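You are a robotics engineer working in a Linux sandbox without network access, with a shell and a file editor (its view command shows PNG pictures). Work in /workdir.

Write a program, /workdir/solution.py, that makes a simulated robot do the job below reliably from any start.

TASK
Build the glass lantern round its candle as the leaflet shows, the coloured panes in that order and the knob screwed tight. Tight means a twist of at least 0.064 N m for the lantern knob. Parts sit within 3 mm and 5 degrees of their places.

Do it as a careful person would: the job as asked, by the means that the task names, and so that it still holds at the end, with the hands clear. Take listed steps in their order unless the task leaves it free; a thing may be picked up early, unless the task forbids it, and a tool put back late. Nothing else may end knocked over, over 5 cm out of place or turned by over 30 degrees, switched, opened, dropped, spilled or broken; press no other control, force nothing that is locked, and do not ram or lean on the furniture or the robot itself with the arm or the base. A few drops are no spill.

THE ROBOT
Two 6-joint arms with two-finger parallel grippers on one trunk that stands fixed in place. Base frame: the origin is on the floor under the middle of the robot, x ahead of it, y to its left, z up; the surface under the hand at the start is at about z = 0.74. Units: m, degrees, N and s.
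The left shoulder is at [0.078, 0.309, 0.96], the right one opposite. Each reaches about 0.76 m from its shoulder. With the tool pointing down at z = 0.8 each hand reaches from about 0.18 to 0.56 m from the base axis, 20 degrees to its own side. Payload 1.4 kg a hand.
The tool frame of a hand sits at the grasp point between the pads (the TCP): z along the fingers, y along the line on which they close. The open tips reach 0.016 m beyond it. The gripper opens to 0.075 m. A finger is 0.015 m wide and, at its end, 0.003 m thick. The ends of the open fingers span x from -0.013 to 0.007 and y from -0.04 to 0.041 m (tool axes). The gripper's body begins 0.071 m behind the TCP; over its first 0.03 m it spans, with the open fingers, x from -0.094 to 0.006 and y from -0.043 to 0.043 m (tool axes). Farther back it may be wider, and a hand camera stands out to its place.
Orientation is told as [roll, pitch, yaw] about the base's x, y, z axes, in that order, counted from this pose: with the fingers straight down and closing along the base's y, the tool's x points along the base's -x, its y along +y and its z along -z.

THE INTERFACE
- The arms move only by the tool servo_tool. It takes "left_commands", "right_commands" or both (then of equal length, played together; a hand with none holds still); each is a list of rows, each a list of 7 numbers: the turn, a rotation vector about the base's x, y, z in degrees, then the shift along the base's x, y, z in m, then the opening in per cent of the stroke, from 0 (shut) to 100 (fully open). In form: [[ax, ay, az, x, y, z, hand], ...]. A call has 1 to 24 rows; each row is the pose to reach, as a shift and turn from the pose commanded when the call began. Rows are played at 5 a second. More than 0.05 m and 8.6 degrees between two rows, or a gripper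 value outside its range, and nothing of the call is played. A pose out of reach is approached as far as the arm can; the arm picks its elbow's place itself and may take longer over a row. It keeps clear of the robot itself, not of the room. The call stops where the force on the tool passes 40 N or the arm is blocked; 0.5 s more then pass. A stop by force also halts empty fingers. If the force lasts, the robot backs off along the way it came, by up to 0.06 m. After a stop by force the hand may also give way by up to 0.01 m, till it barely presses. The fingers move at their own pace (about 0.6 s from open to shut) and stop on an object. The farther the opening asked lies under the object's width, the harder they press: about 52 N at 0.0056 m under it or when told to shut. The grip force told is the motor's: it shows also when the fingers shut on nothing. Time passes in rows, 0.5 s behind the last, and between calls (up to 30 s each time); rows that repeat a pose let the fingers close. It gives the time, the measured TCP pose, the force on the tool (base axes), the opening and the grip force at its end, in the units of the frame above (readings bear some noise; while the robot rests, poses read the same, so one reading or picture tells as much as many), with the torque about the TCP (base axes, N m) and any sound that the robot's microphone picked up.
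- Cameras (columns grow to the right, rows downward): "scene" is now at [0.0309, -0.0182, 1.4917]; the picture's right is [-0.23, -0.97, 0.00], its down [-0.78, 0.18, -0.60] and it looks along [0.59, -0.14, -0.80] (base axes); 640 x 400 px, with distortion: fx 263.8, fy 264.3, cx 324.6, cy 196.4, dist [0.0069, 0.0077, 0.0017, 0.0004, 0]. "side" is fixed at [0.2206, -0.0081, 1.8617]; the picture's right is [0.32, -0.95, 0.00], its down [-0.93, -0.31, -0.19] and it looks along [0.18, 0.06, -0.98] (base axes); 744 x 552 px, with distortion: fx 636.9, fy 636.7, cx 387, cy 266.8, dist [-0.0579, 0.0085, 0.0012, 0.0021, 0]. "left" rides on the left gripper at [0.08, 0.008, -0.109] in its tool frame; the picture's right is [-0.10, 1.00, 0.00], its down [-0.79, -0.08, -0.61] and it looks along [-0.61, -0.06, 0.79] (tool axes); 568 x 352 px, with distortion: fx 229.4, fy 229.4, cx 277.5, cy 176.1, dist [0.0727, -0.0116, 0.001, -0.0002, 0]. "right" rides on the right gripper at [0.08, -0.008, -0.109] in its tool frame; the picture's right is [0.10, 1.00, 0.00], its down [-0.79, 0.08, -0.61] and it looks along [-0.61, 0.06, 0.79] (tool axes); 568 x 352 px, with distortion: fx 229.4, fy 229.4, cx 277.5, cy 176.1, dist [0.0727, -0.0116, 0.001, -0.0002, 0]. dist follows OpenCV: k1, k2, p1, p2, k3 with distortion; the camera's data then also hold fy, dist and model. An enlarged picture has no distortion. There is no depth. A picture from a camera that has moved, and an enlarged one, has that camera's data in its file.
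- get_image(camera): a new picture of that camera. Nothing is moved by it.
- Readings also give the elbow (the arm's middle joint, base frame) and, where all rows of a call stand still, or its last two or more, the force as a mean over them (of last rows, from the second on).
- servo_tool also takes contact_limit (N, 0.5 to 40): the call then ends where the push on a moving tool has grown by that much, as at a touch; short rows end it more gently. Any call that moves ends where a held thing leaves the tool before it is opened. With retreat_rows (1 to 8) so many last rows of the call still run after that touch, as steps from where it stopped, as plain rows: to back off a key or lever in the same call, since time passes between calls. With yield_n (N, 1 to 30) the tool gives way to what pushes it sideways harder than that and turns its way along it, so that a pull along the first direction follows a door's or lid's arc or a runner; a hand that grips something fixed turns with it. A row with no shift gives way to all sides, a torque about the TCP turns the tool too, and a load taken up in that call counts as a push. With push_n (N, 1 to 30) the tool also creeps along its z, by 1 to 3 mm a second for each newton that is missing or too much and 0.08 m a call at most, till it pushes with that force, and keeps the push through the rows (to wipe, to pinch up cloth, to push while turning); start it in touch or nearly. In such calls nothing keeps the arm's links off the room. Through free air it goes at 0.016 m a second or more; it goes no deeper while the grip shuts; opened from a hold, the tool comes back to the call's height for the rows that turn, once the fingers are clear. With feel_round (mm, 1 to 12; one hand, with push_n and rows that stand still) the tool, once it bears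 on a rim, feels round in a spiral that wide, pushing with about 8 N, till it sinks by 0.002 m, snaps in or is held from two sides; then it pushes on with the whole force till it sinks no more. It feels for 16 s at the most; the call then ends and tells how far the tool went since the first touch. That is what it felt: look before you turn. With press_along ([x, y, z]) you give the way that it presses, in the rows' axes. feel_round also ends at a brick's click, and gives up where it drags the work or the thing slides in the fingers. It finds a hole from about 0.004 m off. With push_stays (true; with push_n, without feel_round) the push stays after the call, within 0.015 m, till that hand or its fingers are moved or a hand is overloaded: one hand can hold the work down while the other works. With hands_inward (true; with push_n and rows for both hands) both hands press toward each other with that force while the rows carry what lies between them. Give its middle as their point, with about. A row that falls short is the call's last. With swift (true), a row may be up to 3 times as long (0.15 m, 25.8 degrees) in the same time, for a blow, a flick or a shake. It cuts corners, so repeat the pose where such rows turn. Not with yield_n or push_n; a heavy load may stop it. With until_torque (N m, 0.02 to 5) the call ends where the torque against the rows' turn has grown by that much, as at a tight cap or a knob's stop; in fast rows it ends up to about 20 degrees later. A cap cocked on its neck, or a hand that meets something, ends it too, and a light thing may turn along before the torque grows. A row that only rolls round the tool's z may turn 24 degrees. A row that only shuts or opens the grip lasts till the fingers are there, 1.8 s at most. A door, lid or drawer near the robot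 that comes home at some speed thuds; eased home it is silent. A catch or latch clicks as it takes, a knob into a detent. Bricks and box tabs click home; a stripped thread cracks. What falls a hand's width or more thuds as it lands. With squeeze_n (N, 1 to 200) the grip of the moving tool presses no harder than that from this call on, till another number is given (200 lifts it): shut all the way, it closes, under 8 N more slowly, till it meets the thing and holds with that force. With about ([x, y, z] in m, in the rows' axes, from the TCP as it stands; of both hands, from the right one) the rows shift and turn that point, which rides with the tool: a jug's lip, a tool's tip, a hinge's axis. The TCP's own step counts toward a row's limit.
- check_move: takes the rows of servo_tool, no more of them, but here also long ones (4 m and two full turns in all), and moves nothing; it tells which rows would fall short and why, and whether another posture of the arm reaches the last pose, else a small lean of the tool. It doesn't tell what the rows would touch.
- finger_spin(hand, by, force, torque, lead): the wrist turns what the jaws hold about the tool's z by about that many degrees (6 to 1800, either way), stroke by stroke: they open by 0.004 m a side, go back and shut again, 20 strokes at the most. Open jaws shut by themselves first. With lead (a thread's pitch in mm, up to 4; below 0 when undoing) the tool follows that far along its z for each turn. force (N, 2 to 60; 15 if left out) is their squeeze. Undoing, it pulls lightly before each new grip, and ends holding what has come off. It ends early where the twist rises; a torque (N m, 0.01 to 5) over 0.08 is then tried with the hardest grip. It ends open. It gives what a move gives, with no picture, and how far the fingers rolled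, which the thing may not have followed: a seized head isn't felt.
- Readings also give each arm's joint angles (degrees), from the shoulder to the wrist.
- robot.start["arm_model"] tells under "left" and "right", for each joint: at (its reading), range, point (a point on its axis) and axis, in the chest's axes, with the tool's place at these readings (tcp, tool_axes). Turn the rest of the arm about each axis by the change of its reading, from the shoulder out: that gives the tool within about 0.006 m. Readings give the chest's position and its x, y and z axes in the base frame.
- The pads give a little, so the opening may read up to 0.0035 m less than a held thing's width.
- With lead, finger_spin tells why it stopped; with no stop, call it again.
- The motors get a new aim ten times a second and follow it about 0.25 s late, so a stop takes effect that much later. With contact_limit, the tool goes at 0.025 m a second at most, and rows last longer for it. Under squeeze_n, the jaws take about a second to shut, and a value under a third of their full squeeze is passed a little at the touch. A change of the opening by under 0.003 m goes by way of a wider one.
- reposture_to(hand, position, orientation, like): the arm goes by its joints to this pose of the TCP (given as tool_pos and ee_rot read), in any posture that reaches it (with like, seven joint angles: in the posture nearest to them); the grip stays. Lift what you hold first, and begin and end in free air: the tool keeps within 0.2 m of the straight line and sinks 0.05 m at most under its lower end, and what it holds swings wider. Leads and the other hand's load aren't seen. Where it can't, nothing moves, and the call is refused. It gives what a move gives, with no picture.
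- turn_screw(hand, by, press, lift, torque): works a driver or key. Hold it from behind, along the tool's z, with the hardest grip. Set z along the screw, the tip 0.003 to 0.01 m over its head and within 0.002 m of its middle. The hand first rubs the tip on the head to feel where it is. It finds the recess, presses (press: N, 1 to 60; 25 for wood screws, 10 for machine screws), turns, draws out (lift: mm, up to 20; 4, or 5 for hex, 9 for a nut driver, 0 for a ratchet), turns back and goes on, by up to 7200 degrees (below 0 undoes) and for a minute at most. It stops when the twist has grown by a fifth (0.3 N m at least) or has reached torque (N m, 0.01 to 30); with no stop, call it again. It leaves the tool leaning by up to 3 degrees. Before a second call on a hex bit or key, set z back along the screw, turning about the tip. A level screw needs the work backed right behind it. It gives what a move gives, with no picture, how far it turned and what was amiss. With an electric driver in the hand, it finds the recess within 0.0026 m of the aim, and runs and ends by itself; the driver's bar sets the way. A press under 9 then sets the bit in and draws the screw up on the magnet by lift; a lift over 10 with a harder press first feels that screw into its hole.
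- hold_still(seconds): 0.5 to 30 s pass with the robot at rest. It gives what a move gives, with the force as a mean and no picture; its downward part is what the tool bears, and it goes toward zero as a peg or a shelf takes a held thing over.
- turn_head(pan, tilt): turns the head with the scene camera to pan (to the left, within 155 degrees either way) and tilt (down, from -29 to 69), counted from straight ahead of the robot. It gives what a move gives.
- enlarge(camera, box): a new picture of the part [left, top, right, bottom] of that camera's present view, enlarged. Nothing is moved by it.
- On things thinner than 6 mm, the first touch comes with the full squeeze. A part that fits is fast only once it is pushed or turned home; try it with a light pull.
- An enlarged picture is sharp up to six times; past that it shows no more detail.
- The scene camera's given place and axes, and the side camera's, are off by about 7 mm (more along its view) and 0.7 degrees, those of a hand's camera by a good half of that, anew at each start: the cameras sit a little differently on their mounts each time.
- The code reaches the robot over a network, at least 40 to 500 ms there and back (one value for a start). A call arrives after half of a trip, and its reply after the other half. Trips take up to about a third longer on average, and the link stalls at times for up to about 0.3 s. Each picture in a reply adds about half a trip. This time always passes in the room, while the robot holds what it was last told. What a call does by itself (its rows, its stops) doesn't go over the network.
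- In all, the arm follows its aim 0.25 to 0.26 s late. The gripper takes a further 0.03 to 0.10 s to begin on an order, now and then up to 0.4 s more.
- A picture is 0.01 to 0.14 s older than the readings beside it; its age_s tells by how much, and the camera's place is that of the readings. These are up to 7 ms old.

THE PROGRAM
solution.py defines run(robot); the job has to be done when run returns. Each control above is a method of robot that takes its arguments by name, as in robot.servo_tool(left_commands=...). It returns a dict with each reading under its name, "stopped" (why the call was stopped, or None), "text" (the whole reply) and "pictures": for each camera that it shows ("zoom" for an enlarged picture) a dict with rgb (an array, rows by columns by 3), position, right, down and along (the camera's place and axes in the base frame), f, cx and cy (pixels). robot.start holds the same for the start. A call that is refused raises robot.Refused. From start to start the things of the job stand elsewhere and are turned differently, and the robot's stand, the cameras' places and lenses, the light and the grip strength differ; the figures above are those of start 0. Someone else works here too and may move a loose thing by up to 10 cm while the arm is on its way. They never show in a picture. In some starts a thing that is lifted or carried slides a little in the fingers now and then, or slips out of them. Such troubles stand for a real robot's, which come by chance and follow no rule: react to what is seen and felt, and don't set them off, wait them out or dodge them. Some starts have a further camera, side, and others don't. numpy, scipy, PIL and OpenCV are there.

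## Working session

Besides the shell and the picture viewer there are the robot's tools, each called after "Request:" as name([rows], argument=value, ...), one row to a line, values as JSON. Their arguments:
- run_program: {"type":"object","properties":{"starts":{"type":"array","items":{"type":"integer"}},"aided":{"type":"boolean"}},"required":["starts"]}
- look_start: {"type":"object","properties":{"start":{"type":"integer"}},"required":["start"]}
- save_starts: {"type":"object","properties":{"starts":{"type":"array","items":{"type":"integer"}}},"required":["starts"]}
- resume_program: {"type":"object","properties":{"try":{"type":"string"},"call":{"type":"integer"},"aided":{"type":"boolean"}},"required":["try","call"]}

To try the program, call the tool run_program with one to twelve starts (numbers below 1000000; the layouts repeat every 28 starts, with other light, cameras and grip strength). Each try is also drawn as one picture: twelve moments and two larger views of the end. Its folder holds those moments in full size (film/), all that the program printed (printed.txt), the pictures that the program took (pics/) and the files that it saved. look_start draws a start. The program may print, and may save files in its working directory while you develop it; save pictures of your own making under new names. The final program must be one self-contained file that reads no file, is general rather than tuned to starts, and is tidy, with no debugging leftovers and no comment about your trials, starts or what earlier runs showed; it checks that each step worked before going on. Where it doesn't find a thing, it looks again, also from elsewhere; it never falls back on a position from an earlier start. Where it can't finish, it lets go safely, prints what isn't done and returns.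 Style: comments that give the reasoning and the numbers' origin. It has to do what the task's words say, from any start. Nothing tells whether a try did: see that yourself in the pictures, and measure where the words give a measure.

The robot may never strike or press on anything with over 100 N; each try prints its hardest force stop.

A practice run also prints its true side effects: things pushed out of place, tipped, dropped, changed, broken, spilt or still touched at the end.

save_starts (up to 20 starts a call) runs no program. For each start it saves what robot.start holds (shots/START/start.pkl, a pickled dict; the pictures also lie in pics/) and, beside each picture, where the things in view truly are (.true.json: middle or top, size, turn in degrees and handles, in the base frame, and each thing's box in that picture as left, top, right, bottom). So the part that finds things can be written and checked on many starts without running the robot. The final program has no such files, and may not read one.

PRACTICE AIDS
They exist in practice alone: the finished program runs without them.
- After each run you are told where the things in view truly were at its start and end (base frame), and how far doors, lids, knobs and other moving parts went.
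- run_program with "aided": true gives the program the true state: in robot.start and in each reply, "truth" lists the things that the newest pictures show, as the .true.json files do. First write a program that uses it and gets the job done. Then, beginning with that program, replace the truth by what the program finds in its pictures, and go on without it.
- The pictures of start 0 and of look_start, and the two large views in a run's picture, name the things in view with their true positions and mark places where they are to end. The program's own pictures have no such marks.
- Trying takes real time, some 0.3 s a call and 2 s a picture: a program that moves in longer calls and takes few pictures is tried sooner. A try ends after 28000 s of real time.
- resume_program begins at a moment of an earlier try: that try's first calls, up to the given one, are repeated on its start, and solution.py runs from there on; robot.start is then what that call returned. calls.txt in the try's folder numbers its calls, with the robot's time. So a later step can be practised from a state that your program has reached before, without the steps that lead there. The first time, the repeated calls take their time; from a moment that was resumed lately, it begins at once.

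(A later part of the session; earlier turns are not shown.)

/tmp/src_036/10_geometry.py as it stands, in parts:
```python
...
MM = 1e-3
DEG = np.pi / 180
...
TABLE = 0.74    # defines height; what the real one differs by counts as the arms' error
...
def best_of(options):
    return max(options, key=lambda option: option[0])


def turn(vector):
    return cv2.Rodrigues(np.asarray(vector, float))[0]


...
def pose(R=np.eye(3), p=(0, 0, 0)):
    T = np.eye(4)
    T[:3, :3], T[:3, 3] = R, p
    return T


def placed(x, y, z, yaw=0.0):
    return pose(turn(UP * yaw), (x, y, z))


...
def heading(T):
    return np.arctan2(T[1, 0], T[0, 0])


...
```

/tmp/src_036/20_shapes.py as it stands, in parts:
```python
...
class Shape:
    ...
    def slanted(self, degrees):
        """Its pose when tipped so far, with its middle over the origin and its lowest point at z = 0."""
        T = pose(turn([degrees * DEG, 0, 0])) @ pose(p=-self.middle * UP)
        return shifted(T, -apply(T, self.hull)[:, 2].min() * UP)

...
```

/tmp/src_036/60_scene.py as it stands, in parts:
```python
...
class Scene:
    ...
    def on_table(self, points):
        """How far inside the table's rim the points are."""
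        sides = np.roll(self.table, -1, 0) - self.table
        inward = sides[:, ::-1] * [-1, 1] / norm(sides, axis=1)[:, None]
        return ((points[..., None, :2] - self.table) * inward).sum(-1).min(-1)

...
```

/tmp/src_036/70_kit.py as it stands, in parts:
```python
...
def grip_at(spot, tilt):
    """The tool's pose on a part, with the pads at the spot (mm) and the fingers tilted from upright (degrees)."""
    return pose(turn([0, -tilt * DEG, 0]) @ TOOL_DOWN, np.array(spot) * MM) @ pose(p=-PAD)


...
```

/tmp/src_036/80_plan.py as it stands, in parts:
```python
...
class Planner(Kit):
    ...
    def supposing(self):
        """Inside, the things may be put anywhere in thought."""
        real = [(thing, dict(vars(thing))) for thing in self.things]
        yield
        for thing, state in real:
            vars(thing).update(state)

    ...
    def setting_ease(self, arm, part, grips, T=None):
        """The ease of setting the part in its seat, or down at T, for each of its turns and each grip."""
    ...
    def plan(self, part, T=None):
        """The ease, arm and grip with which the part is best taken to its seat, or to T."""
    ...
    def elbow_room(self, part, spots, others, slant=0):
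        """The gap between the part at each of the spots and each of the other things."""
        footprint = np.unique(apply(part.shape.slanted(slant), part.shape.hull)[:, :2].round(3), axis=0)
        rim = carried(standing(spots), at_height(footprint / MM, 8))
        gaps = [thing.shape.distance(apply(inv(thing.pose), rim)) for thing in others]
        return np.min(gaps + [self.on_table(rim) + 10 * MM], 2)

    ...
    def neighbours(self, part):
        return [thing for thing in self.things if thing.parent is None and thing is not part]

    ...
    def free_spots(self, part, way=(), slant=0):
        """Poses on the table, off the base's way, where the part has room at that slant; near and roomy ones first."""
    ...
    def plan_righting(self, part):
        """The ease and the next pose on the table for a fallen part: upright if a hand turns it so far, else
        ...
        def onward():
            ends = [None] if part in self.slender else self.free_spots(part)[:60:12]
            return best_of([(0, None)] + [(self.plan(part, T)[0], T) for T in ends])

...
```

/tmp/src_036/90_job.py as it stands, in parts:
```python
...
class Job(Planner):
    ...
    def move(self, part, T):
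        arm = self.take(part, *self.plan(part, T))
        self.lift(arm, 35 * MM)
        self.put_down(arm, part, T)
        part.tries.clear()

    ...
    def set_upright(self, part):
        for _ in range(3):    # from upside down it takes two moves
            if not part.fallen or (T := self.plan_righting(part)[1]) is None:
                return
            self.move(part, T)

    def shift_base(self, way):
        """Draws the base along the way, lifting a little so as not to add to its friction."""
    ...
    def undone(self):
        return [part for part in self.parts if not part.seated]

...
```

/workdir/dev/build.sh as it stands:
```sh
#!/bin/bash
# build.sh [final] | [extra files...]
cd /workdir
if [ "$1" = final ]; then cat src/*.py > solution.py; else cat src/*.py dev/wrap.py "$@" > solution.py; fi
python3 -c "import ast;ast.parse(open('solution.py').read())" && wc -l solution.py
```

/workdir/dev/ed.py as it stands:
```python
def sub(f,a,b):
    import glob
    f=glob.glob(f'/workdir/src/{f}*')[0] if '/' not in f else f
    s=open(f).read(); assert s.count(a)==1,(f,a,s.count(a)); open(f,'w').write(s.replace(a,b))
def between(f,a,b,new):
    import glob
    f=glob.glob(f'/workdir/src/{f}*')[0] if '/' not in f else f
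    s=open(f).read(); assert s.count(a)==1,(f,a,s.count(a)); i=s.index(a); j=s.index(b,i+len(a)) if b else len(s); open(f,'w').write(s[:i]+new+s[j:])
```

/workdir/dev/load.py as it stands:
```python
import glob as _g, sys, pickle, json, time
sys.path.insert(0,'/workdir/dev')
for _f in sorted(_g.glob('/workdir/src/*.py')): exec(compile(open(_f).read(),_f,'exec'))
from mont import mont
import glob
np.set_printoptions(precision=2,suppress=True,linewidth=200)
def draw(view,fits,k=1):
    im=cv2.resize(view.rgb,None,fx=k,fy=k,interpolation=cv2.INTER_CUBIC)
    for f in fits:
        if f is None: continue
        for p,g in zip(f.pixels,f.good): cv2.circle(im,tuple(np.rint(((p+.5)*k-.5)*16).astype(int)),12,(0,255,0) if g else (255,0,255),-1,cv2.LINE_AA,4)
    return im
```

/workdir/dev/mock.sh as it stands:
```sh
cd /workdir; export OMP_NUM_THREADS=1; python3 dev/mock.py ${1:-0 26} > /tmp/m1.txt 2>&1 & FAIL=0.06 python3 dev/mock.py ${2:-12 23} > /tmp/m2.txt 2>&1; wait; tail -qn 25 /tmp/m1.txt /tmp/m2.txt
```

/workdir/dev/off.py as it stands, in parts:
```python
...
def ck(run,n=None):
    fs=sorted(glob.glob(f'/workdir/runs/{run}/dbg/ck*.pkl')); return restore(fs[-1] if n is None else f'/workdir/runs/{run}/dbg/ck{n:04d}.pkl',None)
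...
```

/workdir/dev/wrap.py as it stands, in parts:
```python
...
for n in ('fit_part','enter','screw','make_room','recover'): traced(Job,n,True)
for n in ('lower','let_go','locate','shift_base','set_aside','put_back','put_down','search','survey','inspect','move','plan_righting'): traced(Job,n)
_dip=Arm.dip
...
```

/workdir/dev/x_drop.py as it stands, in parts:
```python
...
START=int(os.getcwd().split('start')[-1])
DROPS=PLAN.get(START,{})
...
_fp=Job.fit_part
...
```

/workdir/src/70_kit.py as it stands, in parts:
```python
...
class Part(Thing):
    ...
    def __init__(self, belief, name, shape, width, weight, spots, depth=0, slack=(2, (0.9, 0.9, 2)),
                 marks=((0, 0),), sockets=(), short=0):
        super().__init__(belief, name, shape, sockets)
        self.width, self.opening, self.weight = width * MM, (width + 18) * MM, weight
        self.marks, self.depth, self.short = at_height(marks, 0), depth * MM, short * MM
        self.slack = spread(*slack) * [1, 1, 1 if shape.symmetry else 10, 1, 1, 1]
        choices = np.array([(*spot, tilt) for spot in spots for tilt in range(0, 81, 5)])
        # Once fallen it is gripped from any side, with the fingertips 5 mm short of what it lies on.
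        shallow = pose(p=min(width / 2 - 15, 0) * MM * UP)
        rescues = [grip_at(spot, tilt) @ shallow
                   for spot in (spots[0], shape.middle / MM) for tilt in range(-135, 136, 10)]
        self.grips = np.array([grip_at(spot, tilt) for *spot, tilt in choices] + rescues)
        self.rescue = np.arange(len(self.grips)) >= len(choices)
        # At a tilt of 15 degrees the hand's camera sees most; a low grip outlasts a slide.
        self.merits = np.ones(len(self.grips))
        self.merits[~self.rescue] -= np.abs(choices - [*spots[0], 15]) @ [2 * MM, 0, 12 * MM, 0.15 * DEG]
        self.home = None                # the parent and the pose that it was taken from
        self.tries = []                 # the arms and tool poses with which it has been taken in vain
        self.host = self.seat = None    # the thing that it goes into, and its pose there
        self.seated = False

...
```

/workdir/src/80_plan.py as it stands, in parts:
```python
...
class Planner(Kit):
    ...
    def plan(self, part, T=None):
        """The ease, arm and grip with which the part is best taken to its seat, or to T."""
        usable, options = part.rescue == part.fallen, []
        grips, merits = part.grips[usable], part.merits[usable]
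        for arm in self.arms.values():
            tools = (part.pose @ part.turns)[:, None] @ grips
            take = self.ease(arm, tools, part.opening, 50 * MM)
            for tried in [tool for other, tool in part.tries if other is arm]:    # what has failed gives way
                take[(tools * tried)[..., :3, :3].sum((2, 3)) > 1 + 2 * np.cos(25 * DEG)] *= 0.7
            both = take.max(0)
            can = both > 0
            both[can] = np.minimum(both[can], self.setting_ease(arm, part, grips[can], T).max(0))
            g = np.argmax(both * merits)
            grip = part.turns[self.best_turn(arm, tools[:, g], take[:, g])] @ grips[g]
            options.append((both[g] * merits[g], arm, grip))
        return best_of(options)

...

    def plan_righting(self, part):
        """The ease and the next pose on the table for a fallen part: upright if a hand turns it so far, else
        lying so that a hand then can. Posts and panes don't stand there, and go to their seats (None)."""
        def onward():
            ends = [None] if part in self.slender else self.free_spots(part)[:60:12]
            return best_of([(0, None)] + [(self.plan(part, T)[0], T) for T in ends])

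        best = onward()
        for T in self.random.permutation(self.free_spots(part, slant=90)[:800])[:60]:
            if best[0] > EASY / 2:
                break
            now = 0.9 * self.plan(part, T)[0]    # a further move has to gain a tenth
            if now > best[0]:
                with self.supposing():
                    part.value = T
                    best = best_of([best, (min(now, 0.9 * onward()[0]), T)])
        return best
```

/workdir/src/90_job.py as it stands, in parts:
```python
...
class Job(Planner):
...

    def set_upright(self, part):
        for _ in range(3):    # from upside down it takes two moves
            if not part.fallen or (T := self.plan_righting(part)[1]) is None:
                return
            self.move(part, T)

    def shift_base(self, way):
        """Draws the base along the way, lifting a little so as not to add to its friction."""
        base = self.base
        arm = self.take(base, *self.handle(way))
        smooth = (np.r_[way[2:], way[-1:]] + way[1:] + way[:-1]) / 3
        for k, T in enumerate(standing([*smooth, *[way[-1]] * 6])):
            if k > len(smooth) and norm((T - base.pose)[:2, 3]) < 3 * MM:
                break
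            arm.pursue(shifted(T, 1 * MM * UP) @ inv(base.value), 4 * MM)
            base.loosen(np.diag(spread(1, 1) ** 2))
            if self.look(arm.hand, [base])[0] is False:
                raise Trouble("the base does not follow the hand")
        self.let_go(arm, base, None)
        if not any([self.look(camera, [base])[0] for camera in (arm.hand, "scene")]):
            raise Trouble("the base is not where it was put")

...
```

```bash
cd /workdir; cat dev/off.py dev/x_drop.py /tmp/x_plan.py; grep -E "CHECKPOINT|TROUBLE|ROBOT|> take|identify" runs/035_start5/log.txt | cut -c1-220 | tail -50 | head -36
```

```text
# offline: load a checkpoint
exec(open('/workdir/dev/load.py').read())
import os; os.makedirs('/tmp/off',exist_ok=True); os.chdir('/tmp/off')
exec(open('/workdir/dev/wrap.py').read())
def say(*a): print(*a)
class Refused(Exception): pass
def ck(run,n=None):
    fs=sorted(glob.glob(f'/workdir/runs/{run}/dbg/ck*.pkl')); return restore(fs[-1] if n is None else f'/workdir/runs/{run}/dbg/ck{n:04d}.pkl',None)
def pic(run,call):
    ns=[int(l.split()[0]) for l in open(f'/workdir/runs/{run}/calls.txt') if 'enlarge' in l]
    fs=sorted(glob.glob(f'/workdir/runs/{run}/pics/*_zoom.json'),key=lambda f:int(os.path.basename(f).split('_')[0]))
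    f=fs[ns.index(call)-(len(ns)-len(fs))]; p=json.load(open(f)); p['rgb']=cv2.imread(f[:-4]+'png')[...,::-1]; return p
def relook(J,run,call,cam,things):
    p=pic(run,call); J.robot=types.SimpleNamespace(enlarge=lambda **k:{'pictures':{'zoom':p}}); D.calls=call
    return J.look(cam,things)
# practice only: lets go of chosen parts in mid-carry, to exercise the recovery
START=int(os.getcwd().split('start')[-1])
DROPS=PLAN.get(START,{})
_carry=Job.carry
class Dropper:
    def __init__(s,r,arm,k): s.r,s.arm,s.k,s.Refused=r,arm,k,r.Refused
    def servo_tool(s,**k):
        s.arm.robot=s.r; key=s.arm.hand+'_commands'; rows=k[key]; n=min(s.k,len(rows)-3)
        w=min(100,100*(s.arm.width+.012)/STROKE)
        rows=rows[:n]+[r[:6]+[w] for r in rows[n:n+2]]+[rows[n+1][:6]+[x] for x in (w,w,w,0,0,0,0)]
        r=dict(s.r.servo_tool(**{key:rows})); r['stopped']='TEST DROP'; return r
def carry_(s,arm,part,T=None):
    key='post' if part in s.posts else 'pane' if part in s.panes else part.name
    if DROPS.get(key) and T is None: arm.robot=Dropper(arm.robot,arm,DROPS[key].pop(0))
    return _carry(s,arm,part,T)
Job.carry=carry_
_fp=Job.fit_part
def fp_(s,part):
    if DROPS.get('knob') and not part.held:
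        k=s.knob; s.set_upright(k)
        if k.fallen: raise Trouble("TEST still fallen")
        T=next(T for T in s.free_spots(k) if norm((T-k.pose)[:2,3])>.12 and s.plan(k,T)[0]>.4)
        arm=s.take(k,*s.plan(k,T)); s.lift(arm,.12); arm.robot=Dropper(arm.robot,arm,DROPS['knob'].pop(0)); s.put_down(arm,k,T)
    _fp(s,part)
    if not any(DROPS.values()): raise SystemError('test done at '+part.name)
Job.fit_part=fp_
_en=Job.enter
def en_(s,arm,part):
    key='post_back' if part in s.posts else 'pane_back' if part in s.panes else part.name+'_back'
    if DROPS.get(key) and part.host in (s.base,s.roof):
        DROPS[key].pop(); s.carry(arm,part); raise Trouble('TEST')
    return _en(s,arm,part)
Job.enter=en_
PLAN={3:{'knob':[4,3,5,6]},5:{'knob':[6,5,4,7]},7:{'knob':[5,7,4,6]},9:{'knob':[7,6,5,4]},10:{'candle':[7,10,13]},11:{'post_back':[1,1],'pane_back':[1,1]},13:{'post_back':[1,1],'pane_back':[1,1]},15:{'candle':[9,12],'cup':[10]}}
47 t78 CHECKPOINT recover
55 t80   identify scene knob 0.63  [] False [array([ 309., -171.,  754.])]
59 t88   identify scene knob 0.63  ['0.00/141'] False [array([ 309., -171.,  754.])]
64 t88   identify scene knob 0.63  ['0.76/132', '0.73/132', '0.70/132'] False [array([ 309., -171.,  754.])]
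76 t88   identify scene knob 0.5 fallen ['0.77/138', '0.75/134', '0.71/167', '0.69/157'] True [ 296. -168.  750.] [0.08 0.01 1.  ] [array([ 309., -171.,  754.])]
78 t104   identify right knob 0.63 fallen ['0.88/144', '0.70/174', '0.67/179', '0.68/158'] True [ 295. -167.  754.] [-0.  0.  1.] [array([ 309., -171.,  754.])]
79 t112 > take right knob ease 1.00 tilt 15 pad [-0.  0. 16.] q [ 26.  20.  49. -80.   9.  35.]
88 t132    ROBOT servo_tool None right joints allow a turn about the tool's z of: [120.0, -130.0] / heard: thud
88 t132 TROUBLE in put_down right knob : the right arm TEST DROP
88 t132 CHECKPOINT recover
97 t137   identify scene knob 0.63  ['0.53/138', '0.49/120'] False [array([ 343., -140.,  754.])]
101 t144   identify scene knob 0.63  ['0.00/132'] False [array([ 343., -140.,  754.])]
106 t144   identify scene knob 0.63  ['0.52/115', '0.46/120', '0.43/132'] False [array([ 343., -140.,  754.])]
118 t144   identify scene knob 0.5 fallen ['0.95/170', '0.95/170', '0.95/167', '0.95/167'] True [ 330. -138.  753.] [-0.3  -0.18 -0.94] [array([ 343., -140.,  754.])]
120 t160   identify right knob 0.63 fallen ['0.98/182', '0.98/181', '0.76/157', '0.73/139'] True [ 329. -136.  754.] [-0.3  -0.17 -0.94] [array([ 343., -140.,  754.])]
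121 t169 CHECKPOINT recover
124 t169   identify scene knob 0.63  ['0.00/132'] False [array([ 343., -140.,  754.])]
129 t169   identify scene knob 0.63  ['0.55/115', '0.51/134', '0.47/120'] False [array([ 343., -140.,  754.])]
141 t169   identify scene knob 0.5 fallen ['0.96/169', '0.95/169', '0.95/169', '0.95/167'] True [ 330. -138.  752.] [-0.31 -0.18 -0.93] [array([ 343., -140.,  754.])]
143 t191   identify right knob 0.63 fallen ['0.98/187', '0.98/186', '0.98/185', '0.77/146'] True [ 329. -137.  754.] [-0.3  -0.18 -0.94] [array([ 343., -140.,  754.])]
144 t198 CHECKPOINT recover
147 t198   identify scene knob 0.63  ['0.00/132'] False [array([ 343., -140.,  754.])]
152 t198   identify scene knob 0.63  ['0.56/115', '0.53/116', '0.48/134'] False [array([ 343., -140.,  754.])]
164 t198   identify scene knob 0.5 fallen ['0.96/169', '0.95/170', '0.95/169', '0.95/168'] True [ 330. -138.  753.] [-0.3  -0.18 -0.93] [array([ 343., -140.,  754.])]
166 t221   identify right knob 0.63 fallen ['0.98/185', '0.98/185', '0.98/184', '0.97/184'] True [ 327. -137.  755.] [-0.31 -0.18 -0.94] [array([ 343., -140.,  754.])]
167 t229 CHECKPOINT recover
170 t229   identify scene knob 0.63  ['0.00/132'] False [array([ 343., -140.,  754.])]
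175 t229   identify scene knob 0.63  ['0.57/117', '0.43/133', '0.26/154'] False [array([ 343., -140.,  754.])]
187 t229   identify scene knob 0.5 fallen ['0.95/170', '0.95/168', '0.95/168', '0.94/170'] True [ 330. -138.  752.] [-0.3  -0.18 -0.94] [array([ 343., -140.,  754.])]
189 t252   identify right knob 0.63 fallen ['1.00/182', '0.99/182', '0.99/182', '0.99/182'] True [ 329. -138.  756.] [-0.3  -0.18 -0.94] [array([ 343., -140.,  754.])]
190 t260 CHECKPOINT recover
193 t260   identify scene knob 0.63  ['0.00/132'] False [array([ 343., -140.,  754.])]
198 t260   identify scene knob 0.63  ['0.53/134', '0.51/134', '0.25/154'] False [array([ 343., -140.,  754.])]
210 t260   identify scene knob 0.5 fallen ['0.95/170', '0.95/170', '0.95/169', '0.95/168'] True [ 330. -138.  752.] [-0.3  -0.18 -0.94] [array([ 343., -140.,  754.])]
212 t282   identify right knob 0.63 fallen ['0.98/176', '0.98/175', '0.98/175', '0.98/175'] True [ 331. -136.  755.] [-0.3  -0.17 -0.94] [array([ 343., -140.,  754.])]
213 t291 CHECKPOINT recover
```

```bash
cd /workdir; cat > /tmp/e2.py <<'EOF'
exec(open('/workdir/dev/ed.py').read())
sub('70','for tilt in range(-135, 136, 10)]','for tilt in range(-175, 180, 10)]')
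sub('80','''                    best = best_of([best, (min(now, 0.9 * onward()[0]), T)])
        return best
''','''                    best = best_of([best, (min(now, 0.9 * onward()[0]), T)])
        if not best[0] and part.value[2, 2] < -0.5:    # hemmed in and upside down, it first goes into the open
            best = best_of([best] + [(self.plan(part, T)[0], T) for T in self.free_spots(part, slant=180)[:800:80]])
        return best
''')
sub('90','''        for _ in range(3):    # from upside down it takes two moves''','''        for _ in range(4):    # from upside down it takes two or three moves''')
EOF
python3 /tmp/e2.py; cat > /tmp/t1.py <<'EOF'
exec(open('/workdir/dev/off.py').read())
import time
for n in (121,144,167):
    J=ck('035_start5',n); k=J.knob; t=time.time()
    for i in range(4):
        if not k.fallen: break
        e,T=Planner.plan_righting(J,k)
        print(n,i,round(e,2),None if T is None else ((T[:3,3]/MM).round(),T[:3,2]),round(time.time()-t))
        if T is None: break
        k.value=T
EOF
python3 /tmp/t1.py
```

```text
121 0 0.46 (array([ 270., -140.,  768.]), array([ 0.,  0., -1.])) 12
121 1 0.12 (array([ 317., -312.,  754.]), array([-0.5 ,  0.87,  0.  ])) 27
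121 2 0.45 (array([ 250., -300.,  740.]), array([0., 0., 1.])) 28
144 0 0.72 (array([250., -40., 768.]), array([-0.,  0., -1.])) 12
144 1 1.0 (array([370.,  40., 768.]), array([ 0., -0., -1.])) 32
144 2 1.0 (array([250., -60., 768.]), array([-0., -0., -1.])) 51
144 3 1.0 (array([250., -60., 768.]), array([ 0.,  0., -1.])) 72
167 0 0.5 (array([ 270., -140.,  768.]), array([-0.,  0., -1.])) 11
167 1 1.0 (array([ 270., -140.,  768.]), array([-0.,  0., -1.])) 28
167 2 1.0 (array([ 270., -140.,  768.]), array([-0.,  0., -1.])) 44
167 3 1.0 (array([ 270., -140.,  768.]), array([-0.,  0., -1.])) 59
```

```bash
cd /workdir; cp -r src /tmp/src_037a; cat > /tmp/e3.py <<'EOF'
exec(open('/workdir/dev/ed.py').read())
between('80','    def plan_righting(',None,'''    def plan_righting(self, part):
        """The next pose on the table for a fallen part. A hand turns it by about a quarter turn in one move,
        so it may have to be laid down on the way to upright. Posts and panes go to their seats (None)."""
        ends = [None] if part in self.slender else [*self.free_spots(part)[:144:12]]
        slants = [90, 90, 90, 180 if part.value[2, 2] < -0.5 else 90]    # upside down only if it rests so
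        stops = [T for slant in slants for T in self.random.permutation(self.free_spots(part, slant=slant))[:20]]
        poses, eases = [*ends, *stops, part.pose], []
        for T in poses:
            with self.supposing():
                part.value = part.target if T is None else T
                eases.append([self.setting_ease(arm, part, part.grips[part.rescue], T).max(0)
                              for arm in self.arms.values()])
        moves = np.minimum(np.array(eases)[:, None], eases).max((2, 3))    # the ease from each pose to each
        onward, best = np.arange(len(poses)) < len(ends), (0, None)
        for count in range(3):    # a further move has to double the ease
            ease = np.minimum(moves[-1], onward) / 2 ** count
            best = best_of([best, (ease.max(), poses[ease.argmax()])])
            onward = np.minimum(moves, onward).max(1)
        return best[1]
''')
sub('90','(T := self.plan_righting(part)[1]) is None','(T := self.plan_righting(part)) is None')
EOF
python3 /tmp/e3.py; cat > /tmp/t1.py <<'EOF'
exec(open('/workdir/dev/off.py').read())
import time,sys
def go(J,k):
    t=time.time(); out=[]
    for i in range(4):
        if not k.fallen: break
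        T=Planner.plan_righting(J,k); e=J.plan(k,T)[0]
        out.append('%.2f->%s'%(e,None if T is None else '%s/%.0f'%((T[:2,3]/MM).round(),np.arccos(T[2,2].clip(-1,1))/DEG)))
        if T is None: break
        k.value=T
    print(k.name,*out,'%.0fs'%(time.time()-t),flush=True)
if sys.argv[1]=='a':
    for n in (121,144,167):
        J=ck('035_start5',n); go(J,J.knob)
    runs=['036_start13','036_start140']
else: runs=['036_start142','036_start163','036_start150']
rng=np.random.default_rng(1)
for run in runs:
    L=open(f'/workdir/runs/{run}/log.txt').read().split('\n')
    for name,slant in (('knob',180),('knob',90),('candle',90),('cup',180),('post',90)):
        n=int([l for l in L if 'CHECKPOINT fit_part '+name in l][0].split()[0]); J=ck(run,n); k=J.undone[0]
        while True:
            T=placed(*(J.base.pose[:2,3]+rng.normal(size=2)*.1),TABLE,rng.uniform(0,6.3))
            if J.elbow_room(k,[[*T[:2,3],heading(T)]],J.neighbours(k),slant).min()>0 and J.on_table(T[:3,3])>0: break
        k.parent,k.value=None,T@k.shape.slanted(slant)
        print(run,(T[:2,3]/MM).round(),slant,'gap %.0f'%(J.elbow_room(k,[[*T[:2,3],heading(T)]],J.neighbours(k),slant).min()/MM),end=' '); go(J,k)
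EOF
export OMP_NUM_THREADS=1; timeout 560 python3 /tmp/t1.py a > /tmp/a.txt 2>&1 & timeout 560 python3 /tmp/t1.py b > /tmp/b.txt 2>&1; wait; cat /tmp/a.txt /tmp/b.txt
```

```text
knob 0.51->[570. 280.]/180 0.21->[277. -68.]/90 0.82->[250.  54.]/90 0.45->[ 310. -260.]/0 48s
knob 0.72->[430. 280.]/180 0.21->[ 398. -193.]/90 0.25->[ 270. -314.]/90 0.39->[250. 260.]/0 48s
knob 0.22->[510.   0.]/180 0.70->[ 310. -160.]/180 0.21->[ 310. -174.]/90 0.62->[ 442. -207.]/90 49s
036_start13 [458. 244.] 180 gap 36 knob 0.15->[270. 326.]/90 0.95->[357. 408.]/90 0.45->[290. 260.]/0 31s
036_start13 [474. 326.] 90 gap 5 knob -0.00->None 10s
036_start13 [448. 319.] 90 gap 14 candle 0.02->[430. 459.]/90 0.65->[410. 420.]/0 26s
036_start13 [269.  99.] 180 gap 17 cup 0.79->[ 430. -196.]/90 1.00->[338. -74.]/90 0.85->[450. 340.]/0 32s
036_start13 [617. 164.] 90 gap 2 post 3 -0.00->None 3s
036_start140 [ 379. -211.] 180 gap 72 knob 0.21->[ 550. -314.]/90 0.63->[ 602. -313.]/90 0.45->[ 610. -360.]/0 28s
036_start140 [ 427. -164.] 90 gap 22 knob 0.45->[ 430. -200.]/0 11s
036_start140 [ 396. -210.] 90 gap 4 candle 1.00->[510. -40.]/0 12s
036_start140 [ 481. -211.] 180 gap 2 cup 0.63->[450. 120.]/180 0.79->[ 370. -396.]/90 0.85->[ 330. -400.]/0 27s
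036_start140 [515. -57.] 90 gap 35 post 1 0.79->None 3s
036_start142 [362. 140.] 180 gap 20 knob 0.15->[ 397. -252.]/90 0.45->[ 390. -220.]/0 23s
036_start142 [465. 178.] 90 gap 42 knob 0.55->[343. -88.]/90 0.35->[350. -80.]/0 21s
036_start142 [480. 259.] 90 gap 24 candle -0.01->None 12s
036_start142 [510. 247.] 180 gap 6 cup 0.74->[ 410. -100.]/180 0.37->[ 350. -184.]/90 0.79->[ 370. -180.]/0 28s
036_start142 [394. -63.] 90 gap 1 post 4 0.48->[ 428. -106.]/90 0.95->None 6s
036_start163 [474. -28.] 180 gap 19 knob 0.21->[490. -86.]/90 0.45->[ 610. -220.]/0 21s
036_start163 [ 514. -184.] 90 gap 96 knob 0.46->[550. -46.]/90 0.45->[ 530. -100.]/0 22s
036_start163 [ 369. -234.] 90 gap 28 candle 1.00->[ 390. -220.]/0 13s
036_start163 [472. -63.] 180 gap 25 cup 0.59->[338. 314.]/90 0.85->[ 310. -240.]/0 22s
036_start163 [483. -18.] 90 gap 26 post 4 0.90->None 4s
036_start150 [415. 380.] 180 gap 47 knob 0.62->[ 410. -200.]/180 0.21->[ 343. -192.]/90 0.29->[390. -20.]/0 31s
036_start150 [394.  15.] 90 gap 36 knob 0.27->[390.   0.]/0 11s
036_start150 [559. -21.] 90 gap 8 candle -0.00->None 13s
036_start150 [422.  68.] 180 gap 6 cup -0.00->None 11s
036_start150 [647.  85.] 90 gap 27 post 1 -0.02->None 3s
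```

```bash
cd /workdir; cat > /tmp/e4.py <<'EOF'
exec(open('/workdir/dev/ed.py').read())
between('80','    def plan_righting(',None,'''    def righting(self, part):
        """Move by move, the poses on the table that bring a fallen part upright. A hand tips it by about a quarter
        turn, so it may have to be laid down on the way. Posts and panes end where they can go to their seats."""
        def eases(T):
            with self.supposing():
                part.value = part.target if T is None else T
                return [self.setting_ease(arm, part, part.grips[part.rescue], T).max(0) for arm in self.arms.values()]

        ends = [None] if part in self.slender else [*self.free_spots(part)[:144:12]]
        slants = [90, 90, 90, 180 if part.value[2, 2] < -0.5 else 90]    # upside down only if it rests so
        poses = ends + [T for slant in slants
                        for T in self.random.permutation(self.free_spots(part, slant=slant)[:1200])[:20]]
        if not ends:
            return
        table = np.array([eases(T) for T in poses])
        moves = np.minimum(table[:, None], table).max((2, 3))    # the ease from each pose to each
        onward = [np.arange(len(poses)) < len(ends)]             # and to an end, in no, one or two moves
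        for _ in range(2):
            onward.append(np.minimum(moves, onward[-1]).max(1))
        for _ in range(4):    # one move to spare, since it may roll
            first = np.minimum(table, eases(part.pose)).max((1, 2))
            ease = (np.minimum(first, onward) / [[1], [2], [4]]).max(0)    # a further move has to double the ease
            if not part.fallen or ease.max() <= 0 or poses[ease.argmax()] is None:
                return
            yield poses[ease.argmax()]
''')
between('90','    def set_upright(','    def shift_base(','''    def set_upright(self, part):
        if part.fallen:
            for T in self.righting(part):
                self.move(part, T)

''')
sub('dev/wrap.py',",'move','plan_righting'",",'move'")
EOF
python3 /tmp/e4.py; python3 - <<'EOF'
s=open('/tmp/t1.py').read()
s=s.replace("""    for i in range(4):
        if not k.fallen: break
        T=Planner.plan_righting(J,k); e=J.plan(k,T)[0]
""","""    for T in J.righting(k):
        e=J.plan(k,T)[0]
""").replace("print(k.name,*out,","print(k.name,*out,'FALLEN' if k.fallen else 'up','%.2f'%J.plan(k)[0],")
open('/tmp/t1.py','w').write(s)
EOF
export OMP_NUM_THREADS=1; timeout 560 python3 /tmp/t1.py a > /tmp/a.txt 2>&1 & timeout 560 python3 /tmp/t1.py b > /tmp/b.txt 2>&1; wait; cat /tmp/a.txt /tmp/b.txt
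```

```text
knob 0.46->[ 270. -160.]/180 -0.00->[ 250. -174.]/90 0.45->[250. 180.]/0 up -0.01 15s
knob 0.72->[250. -60.]/180 0.21->[ 270. -154.]/90 0.45->[510. 260.]/0 up -0.00 14s
knob 0.29->[ 310. -160.]/180 -0.00->[ 270. -154.]/90 0.45->[530. 280.]/0 up -0.02 14s
036_start13 [458. 244.] 180 gap 36 knob 0.92->[370.  40.]/180 0.21->[403. -28.]/90 0.45->[290.   0.]/0 up 0.74 13s
036_start13 [474. 326.] 90 gap 5 knob FALLEN -0.00 11s
036_start13 [448. 319.] 90 gap 14 candle 0.02->[430. 459.]/90 0.73->[410. 400.]/0 up 1.00 14s
036_start13 [269.  99.] 180 gap 17 cup 0.79->[342. 454.]/90 0.77->[384. 432.]/90 0.65->[390. 440.]/0 up 0.88 11s
036_start13 [617. 164.] 90 gap 2 post 3 FALLEN -0.00 3s
036_start140 [ 379. -211.] 180 gap 72 knob 0.19->[ 510. -334.]/90 0.45->[ 370. -220.]/0 up 0.82 11s
036_start140 [ 427. -164.] 90 gap 22 knob 0.45->[ 430. -200.]/0 up 0.82 12s
036_start140 [ 396. -210.] 90 gap 4 candle 1.00->[510. -40.]/0 up 0.99 11s
036_start140 [ 481. -211.] 180 gap 2 cup 1.00->[ 510. -440.]/180 0.62->[ 350. -344.]/90 0.79->[ 370. -200.]/0 up 0.58 8s
036_start140 [515. -57.] 90 gap 35 post 1 FALLEN 0.79 3s
036_start142 [362. 140.] 180 gap 20 knob 0.15->[ 397. -172.]/90 0.45->[390. -20.]/0 up 0.61 15s
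036_start142 [465. 178.] 90 gap 42 knob 0.68->[337. 112.]/90 0.15->[370.  20.]/0 up 0.61 14s
036_start142 [480. 259.] 90 gap 24 candle FALLEN -0.01 13s
036_start142 [510. 247.] 180 gap 6 cup 0.74->[370. -40.]/180 0.79->[ 398. -174.]/90 0.70->[430. -60.]/0 up 0.51 11s
036_start142 [394. -63.] 90 gap 1 post 4 0.48->[ 428. -106.]/90 FALLEN 0.95 3s
036_start163 [474. -28.] 180 gap 19 knob 0.21->[510. -86.]/90 0.45->[ 570. -180.]/0 up 0.86 13s
036_start163 [ 514. -184.] 90 gap 96 knob -0.02->[ 490. -186.]/90 -0.00->[ 470. -180.]/0 up 0.86 11s
036_start163 [ 369. -234.] 90 gap 28 candle 1.00->[ 390. -220.]/0 up 1.00 14s
036_start163 [472. -63.] 180 gap 25 cup 0.79->[ 318. -254.]/90 0.85->[ 310. -180.]/0 up 0.58 12s
036_start163 [483. -18.] 90 gap 26 post 4 FALLEN 0.90 3s
036_start150 [415. 380.] 180 gap 47 knob 0.21->[363.  12.]/90 0.45->[390. -60.]/0 up 0.55 10s
036_start150 [394.  15.] 90 gap 36 knob 0.27->[390.   0.]/0 up 0.55 12s
036_start150 [559. -21.] 90 gap 8 candle FALLEN -0.00 12s
036_start150 [422.  68.] 180 gap 6 cup FALLEN -0.00 10s
036_start150 [647.  85.] 90 gap 27 post 1 FALLEN -0.02 3s
```

```bash
cd /workdir; cat > /tmp/e5.py <<'EOF'
exec(open('/workdir/dev/ed.py').read())
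sub('80','''            both[can] = np.minimum(both[can], self.setting_ease(arm, part, grips[can], T).max(0))
''','''            with self.supposing():
                part.known = False    # by then it has left its old place
                both[can] = np.minimum(both[can], self.setting_ease(arm, part, grips[can], T).max(0))
''')
EOF
python3 /tmp/e5.py; export OMP_NUM_THREADS=1; timeout 560 python3 /tmp/t1.py a > /tmp/a.txt 2>&1 & timeout 560 python3 /tmp/t1.py b > /tmp/b.txt 2>&1; wait; cat /tmp/a.txt /tmp/b.txt | grep knob
```

```text
knob 0.46->[ 270. -160.]/180 0.21->[ 250. -174.]/90 0.45->[250. 180.]/0 up -0.01 15s
knob 0.72->[250. -60.]/180 0.21->[ 270. -154.]/90 0.45->[510. 260.]/0 up -0.00 14s
knob 0.29->[ 310. -160.]/180 0.21->[ 270. -154.]/90 0.45->[530. 280.]/0 up -0.02 14s
036_start13 [458. 244.] 180 gap 36 knob 0.92->[370.  40.]/180 0.21->[403. -28.]/90 0.45->[290.   0.]/0 up 0.74 12s
036_start13 [474. 326.] 90 gap 5 knob FALLEN -0.00 10s
036_start140 [ 379. -211.] 180 gap 72 knob 0.19->[ 510. -334.]/90 0.45->[ 370. -220.]/0 up 0.82 13s
036_start140 [ 427. -164.] 90 gap 22 knob 0.45->[ 430. -200.]/0 up 0.82 14s
036_start142 [362. 140.] 180 gap 20 knob 0.15->[ 397. -172.]/90 0.45->[390. -20.]/0 up 0.61 15s
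036_start142 [465. 178.] 90 gap 42 knob 0.68->[337. 112.]/90 0.45->[370.  20.]/0 up 0.61 13s
036_start163 [474. -28.] 180 gap 19 knob 0.21->[510. -86.]/90 0.45->[ 570. -180.]/0 up 0.86 13s
036_start163 [ 514. -184.] 90 gap 96 knob 0.91->[ 490. -186.]/90 0.45->[ 470. -180.]/0 up 0.86 11s
036_start150 [415. 380.] 180 gap 47 knob 0.21->[363.  12.]/90 0.45->[390. -60.]/0 up 0.55 11s
036_start150 [394.  15.] 90 gap 36 knob 0.45->[390.   0.]/0 up 0.55 14s
```

```bash
cd /workdir; cat > /tmp/e6.py <<'EOF'
exec(open('/workdir/dev/ed.py').read())
sub('70','''for tilt in range(-175, 180, 10)]
''','''for tilt in range(-175, 180, 10)]
        if abs(2 * shape.middle[2] - self.width) < 1 * MM:    # as long as wide, it can be held by its ends too
            rescues += [pose(turn([roll * DEG, 0, 0]), shape.middle) @ grip_at((0, 0, 1), 0) for roll in (-90, 90)]
''')
sub('80','''            ease = (np.minimum(first, onward) / [[1], [2], [4]]).max(0)    # a further move has to double the ease
''','''            # A further move has to double the ease; among equals the nearer end comes first.
            ease = (np.minimum(first, onward).round(2) / [[1], [2], [4]]).max(0)
''')
EOF
python3 /tmp/e6.py; cat > /tmp/t2.py <<'EOF'
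s=open('/tmp/t1.py').read()
s=s.replace("for n in (121,144,167):","for n in ():").replace("(('knob',180),('knob',90),('candle',90),('cup',180),('post',90))","[('knob',90)]*5").replace(".min()>0 and J.on_table",".min()//.006==0 and J.on_table")
exec(s)
EOF
export OMP_NUM_THREADS=1; timeout 560 python3 /tmp/t2.py a > /tmp/a.txt 2>&1 & timeout 560 python3 /tmp/t2.py b > /tmp/b.txt 2>&1; wait; cat /tmp/a.txt /tmp/b.txt
```

```text
036_start13 [474. 326.] 90 gap 5 knob FALLEN -0.00 11s
036_start13 [338. 103.] 90 gap 5 knob FALLEN -0.00 13s
036_start13 [556. 181.] 90 gap 1 knob FALLEN -0.00 13s
036_start13 [669. 316.] 90 gap 3 knob FALLEN -0.00 12s
036_start13 [400. 176.] 90 gap 3 knob FALLEN -0.01 13s
036_start140 [ 308. -189.] 90 gap 4 knob 0.95->[ 442. -327.]/90 0.45->[ 350. -200.]/0 up 0.82 11s
036_start140 [469. -12.] 90 gap 1 knob FALLEN -0.00 14s
036_start140 [314. 118.] 90 gap 1 knob 0.69->[ 397. -228.]/90 0.45->[ 370. -220.]/0 up 0.82 14s
036_start140 [470.   7.] 90 gap 3 knob FALLEN -0.00 13s
036_start140 [ 460. -141.] 90 gap 1 knob FALLEN -0.01 12s
036_start142 [559. 201.] 90 gap 3 knob FALLEN -0.00 14s
036_start142 [409.  -2.] 90 gap 3 knob 0.48->[ 444. -180.]/90 0.45->[370. -20.]/0 up 0.61 14s
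036_start142 [398.  50.] 90 gap 2 knob 0.38->[402. -93.]/90 0.45->[370. -60.]/0 up 0.61 15s
036_start142 [383. 108.] 90 gap 5 knob 0.54->[350. -86.]/90 0.45->[ 430. -120.]/0 up 0.61 15s
036_start142 [577.  91.] 90 gap 2 knob FALLEN -0.00 15s
036_start163 [352.  33.] 90 gap 6 knob FALLEN -0.00 15s
036_start163 [440. 147.] 90 gap 4 knob 0.75->[402. 307.]/90 0.45->[370. 320.]/0 up 0.75 13s
036_start163 [357.  73.] 90 gap 2 knob FALLEN -0.00 12s
036_start163 [267. -19.] 90 gap 5 knob FALLEN -0.00 14s
036_start163 [ 405. -177.] 90 gap 3 knob 0.07->[ 363. -188.]/90 0.53->[ 544. -260.]/90 0.45->[ 410. -220.]/0 up 0.86 13s
036_start150 [460. 177.] 90 gap 5 knob FALLEN -0.00 10s
036_start150 [676. 249.] 90 gap 2 knob FALLEN -0.00 10s
036_start150 [446.  -5.] 90 gap 1 knob 0.54->[404. -40.]/90 0.45->[410. -40.]/0 up 0.55 11s
036_start150 [511. 244.] 90 gap 2 knob FALLEN -0.00 10s
036_start150 [418. 164.] 90 gap 6 knob FALLEN -0.00 10s
```

```bash
cd /workdir; python3 - <<'EOF'
exec(open('/workdir/dev/ed.py').read())
sub('dev/x_drop.py',"DROPS=PLAN.get(START,{})","DROPS=PLAN.get(START,{}); FULL=START>100")
sub('dev/x_drop.py',"    if DROPS.get('knob') and not part.held:","    if FULL: return _fp(s,part)\n    if DROPS.get('knob') and not part.held:")
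EOF
cat > /tmp/x_plan.py <<'EOF'
PLAN={5:{'knob':[6,5,4,7,6]},9:{'knob':[7,6,5,4,6]},15:{'candle':[9,12,11],'cup':[10,12]},
152:{'knob':[9],'roof':[6]},169:{'knob':[12],'cup':[8]},171:{'roof':[10],'knob':[6]},172:{'knob':[14],'candle':[8]},174:{'roof':[13],'knob':[10]},175:{'knob':[8],'roof':[4]},177:{'roof':[8],'knob':[16]}}
EOF
bash dev/build.sh; bash dev/mock.sh "26" "12"; bash dev/build.sh /tmp/x_plan.py dev/x_drop.py
```

```text
2436 solution.py
The lantern is built and its knob is tight.
26 calls 244 t 753 cpu 20
At the cup: the base does not follow the hand.
At the yellow pane: the yellow pane is not where it was.
At the yellow pane: the yellow pane is not where it was.
At the roof: the roof is not where it was.
At the roof: the roof is not where it was.
At the knob: something has been moved.
The lantern is built and its knob is tight.
12 calls 301 t 891 cpu 24
2472 solution.py
```

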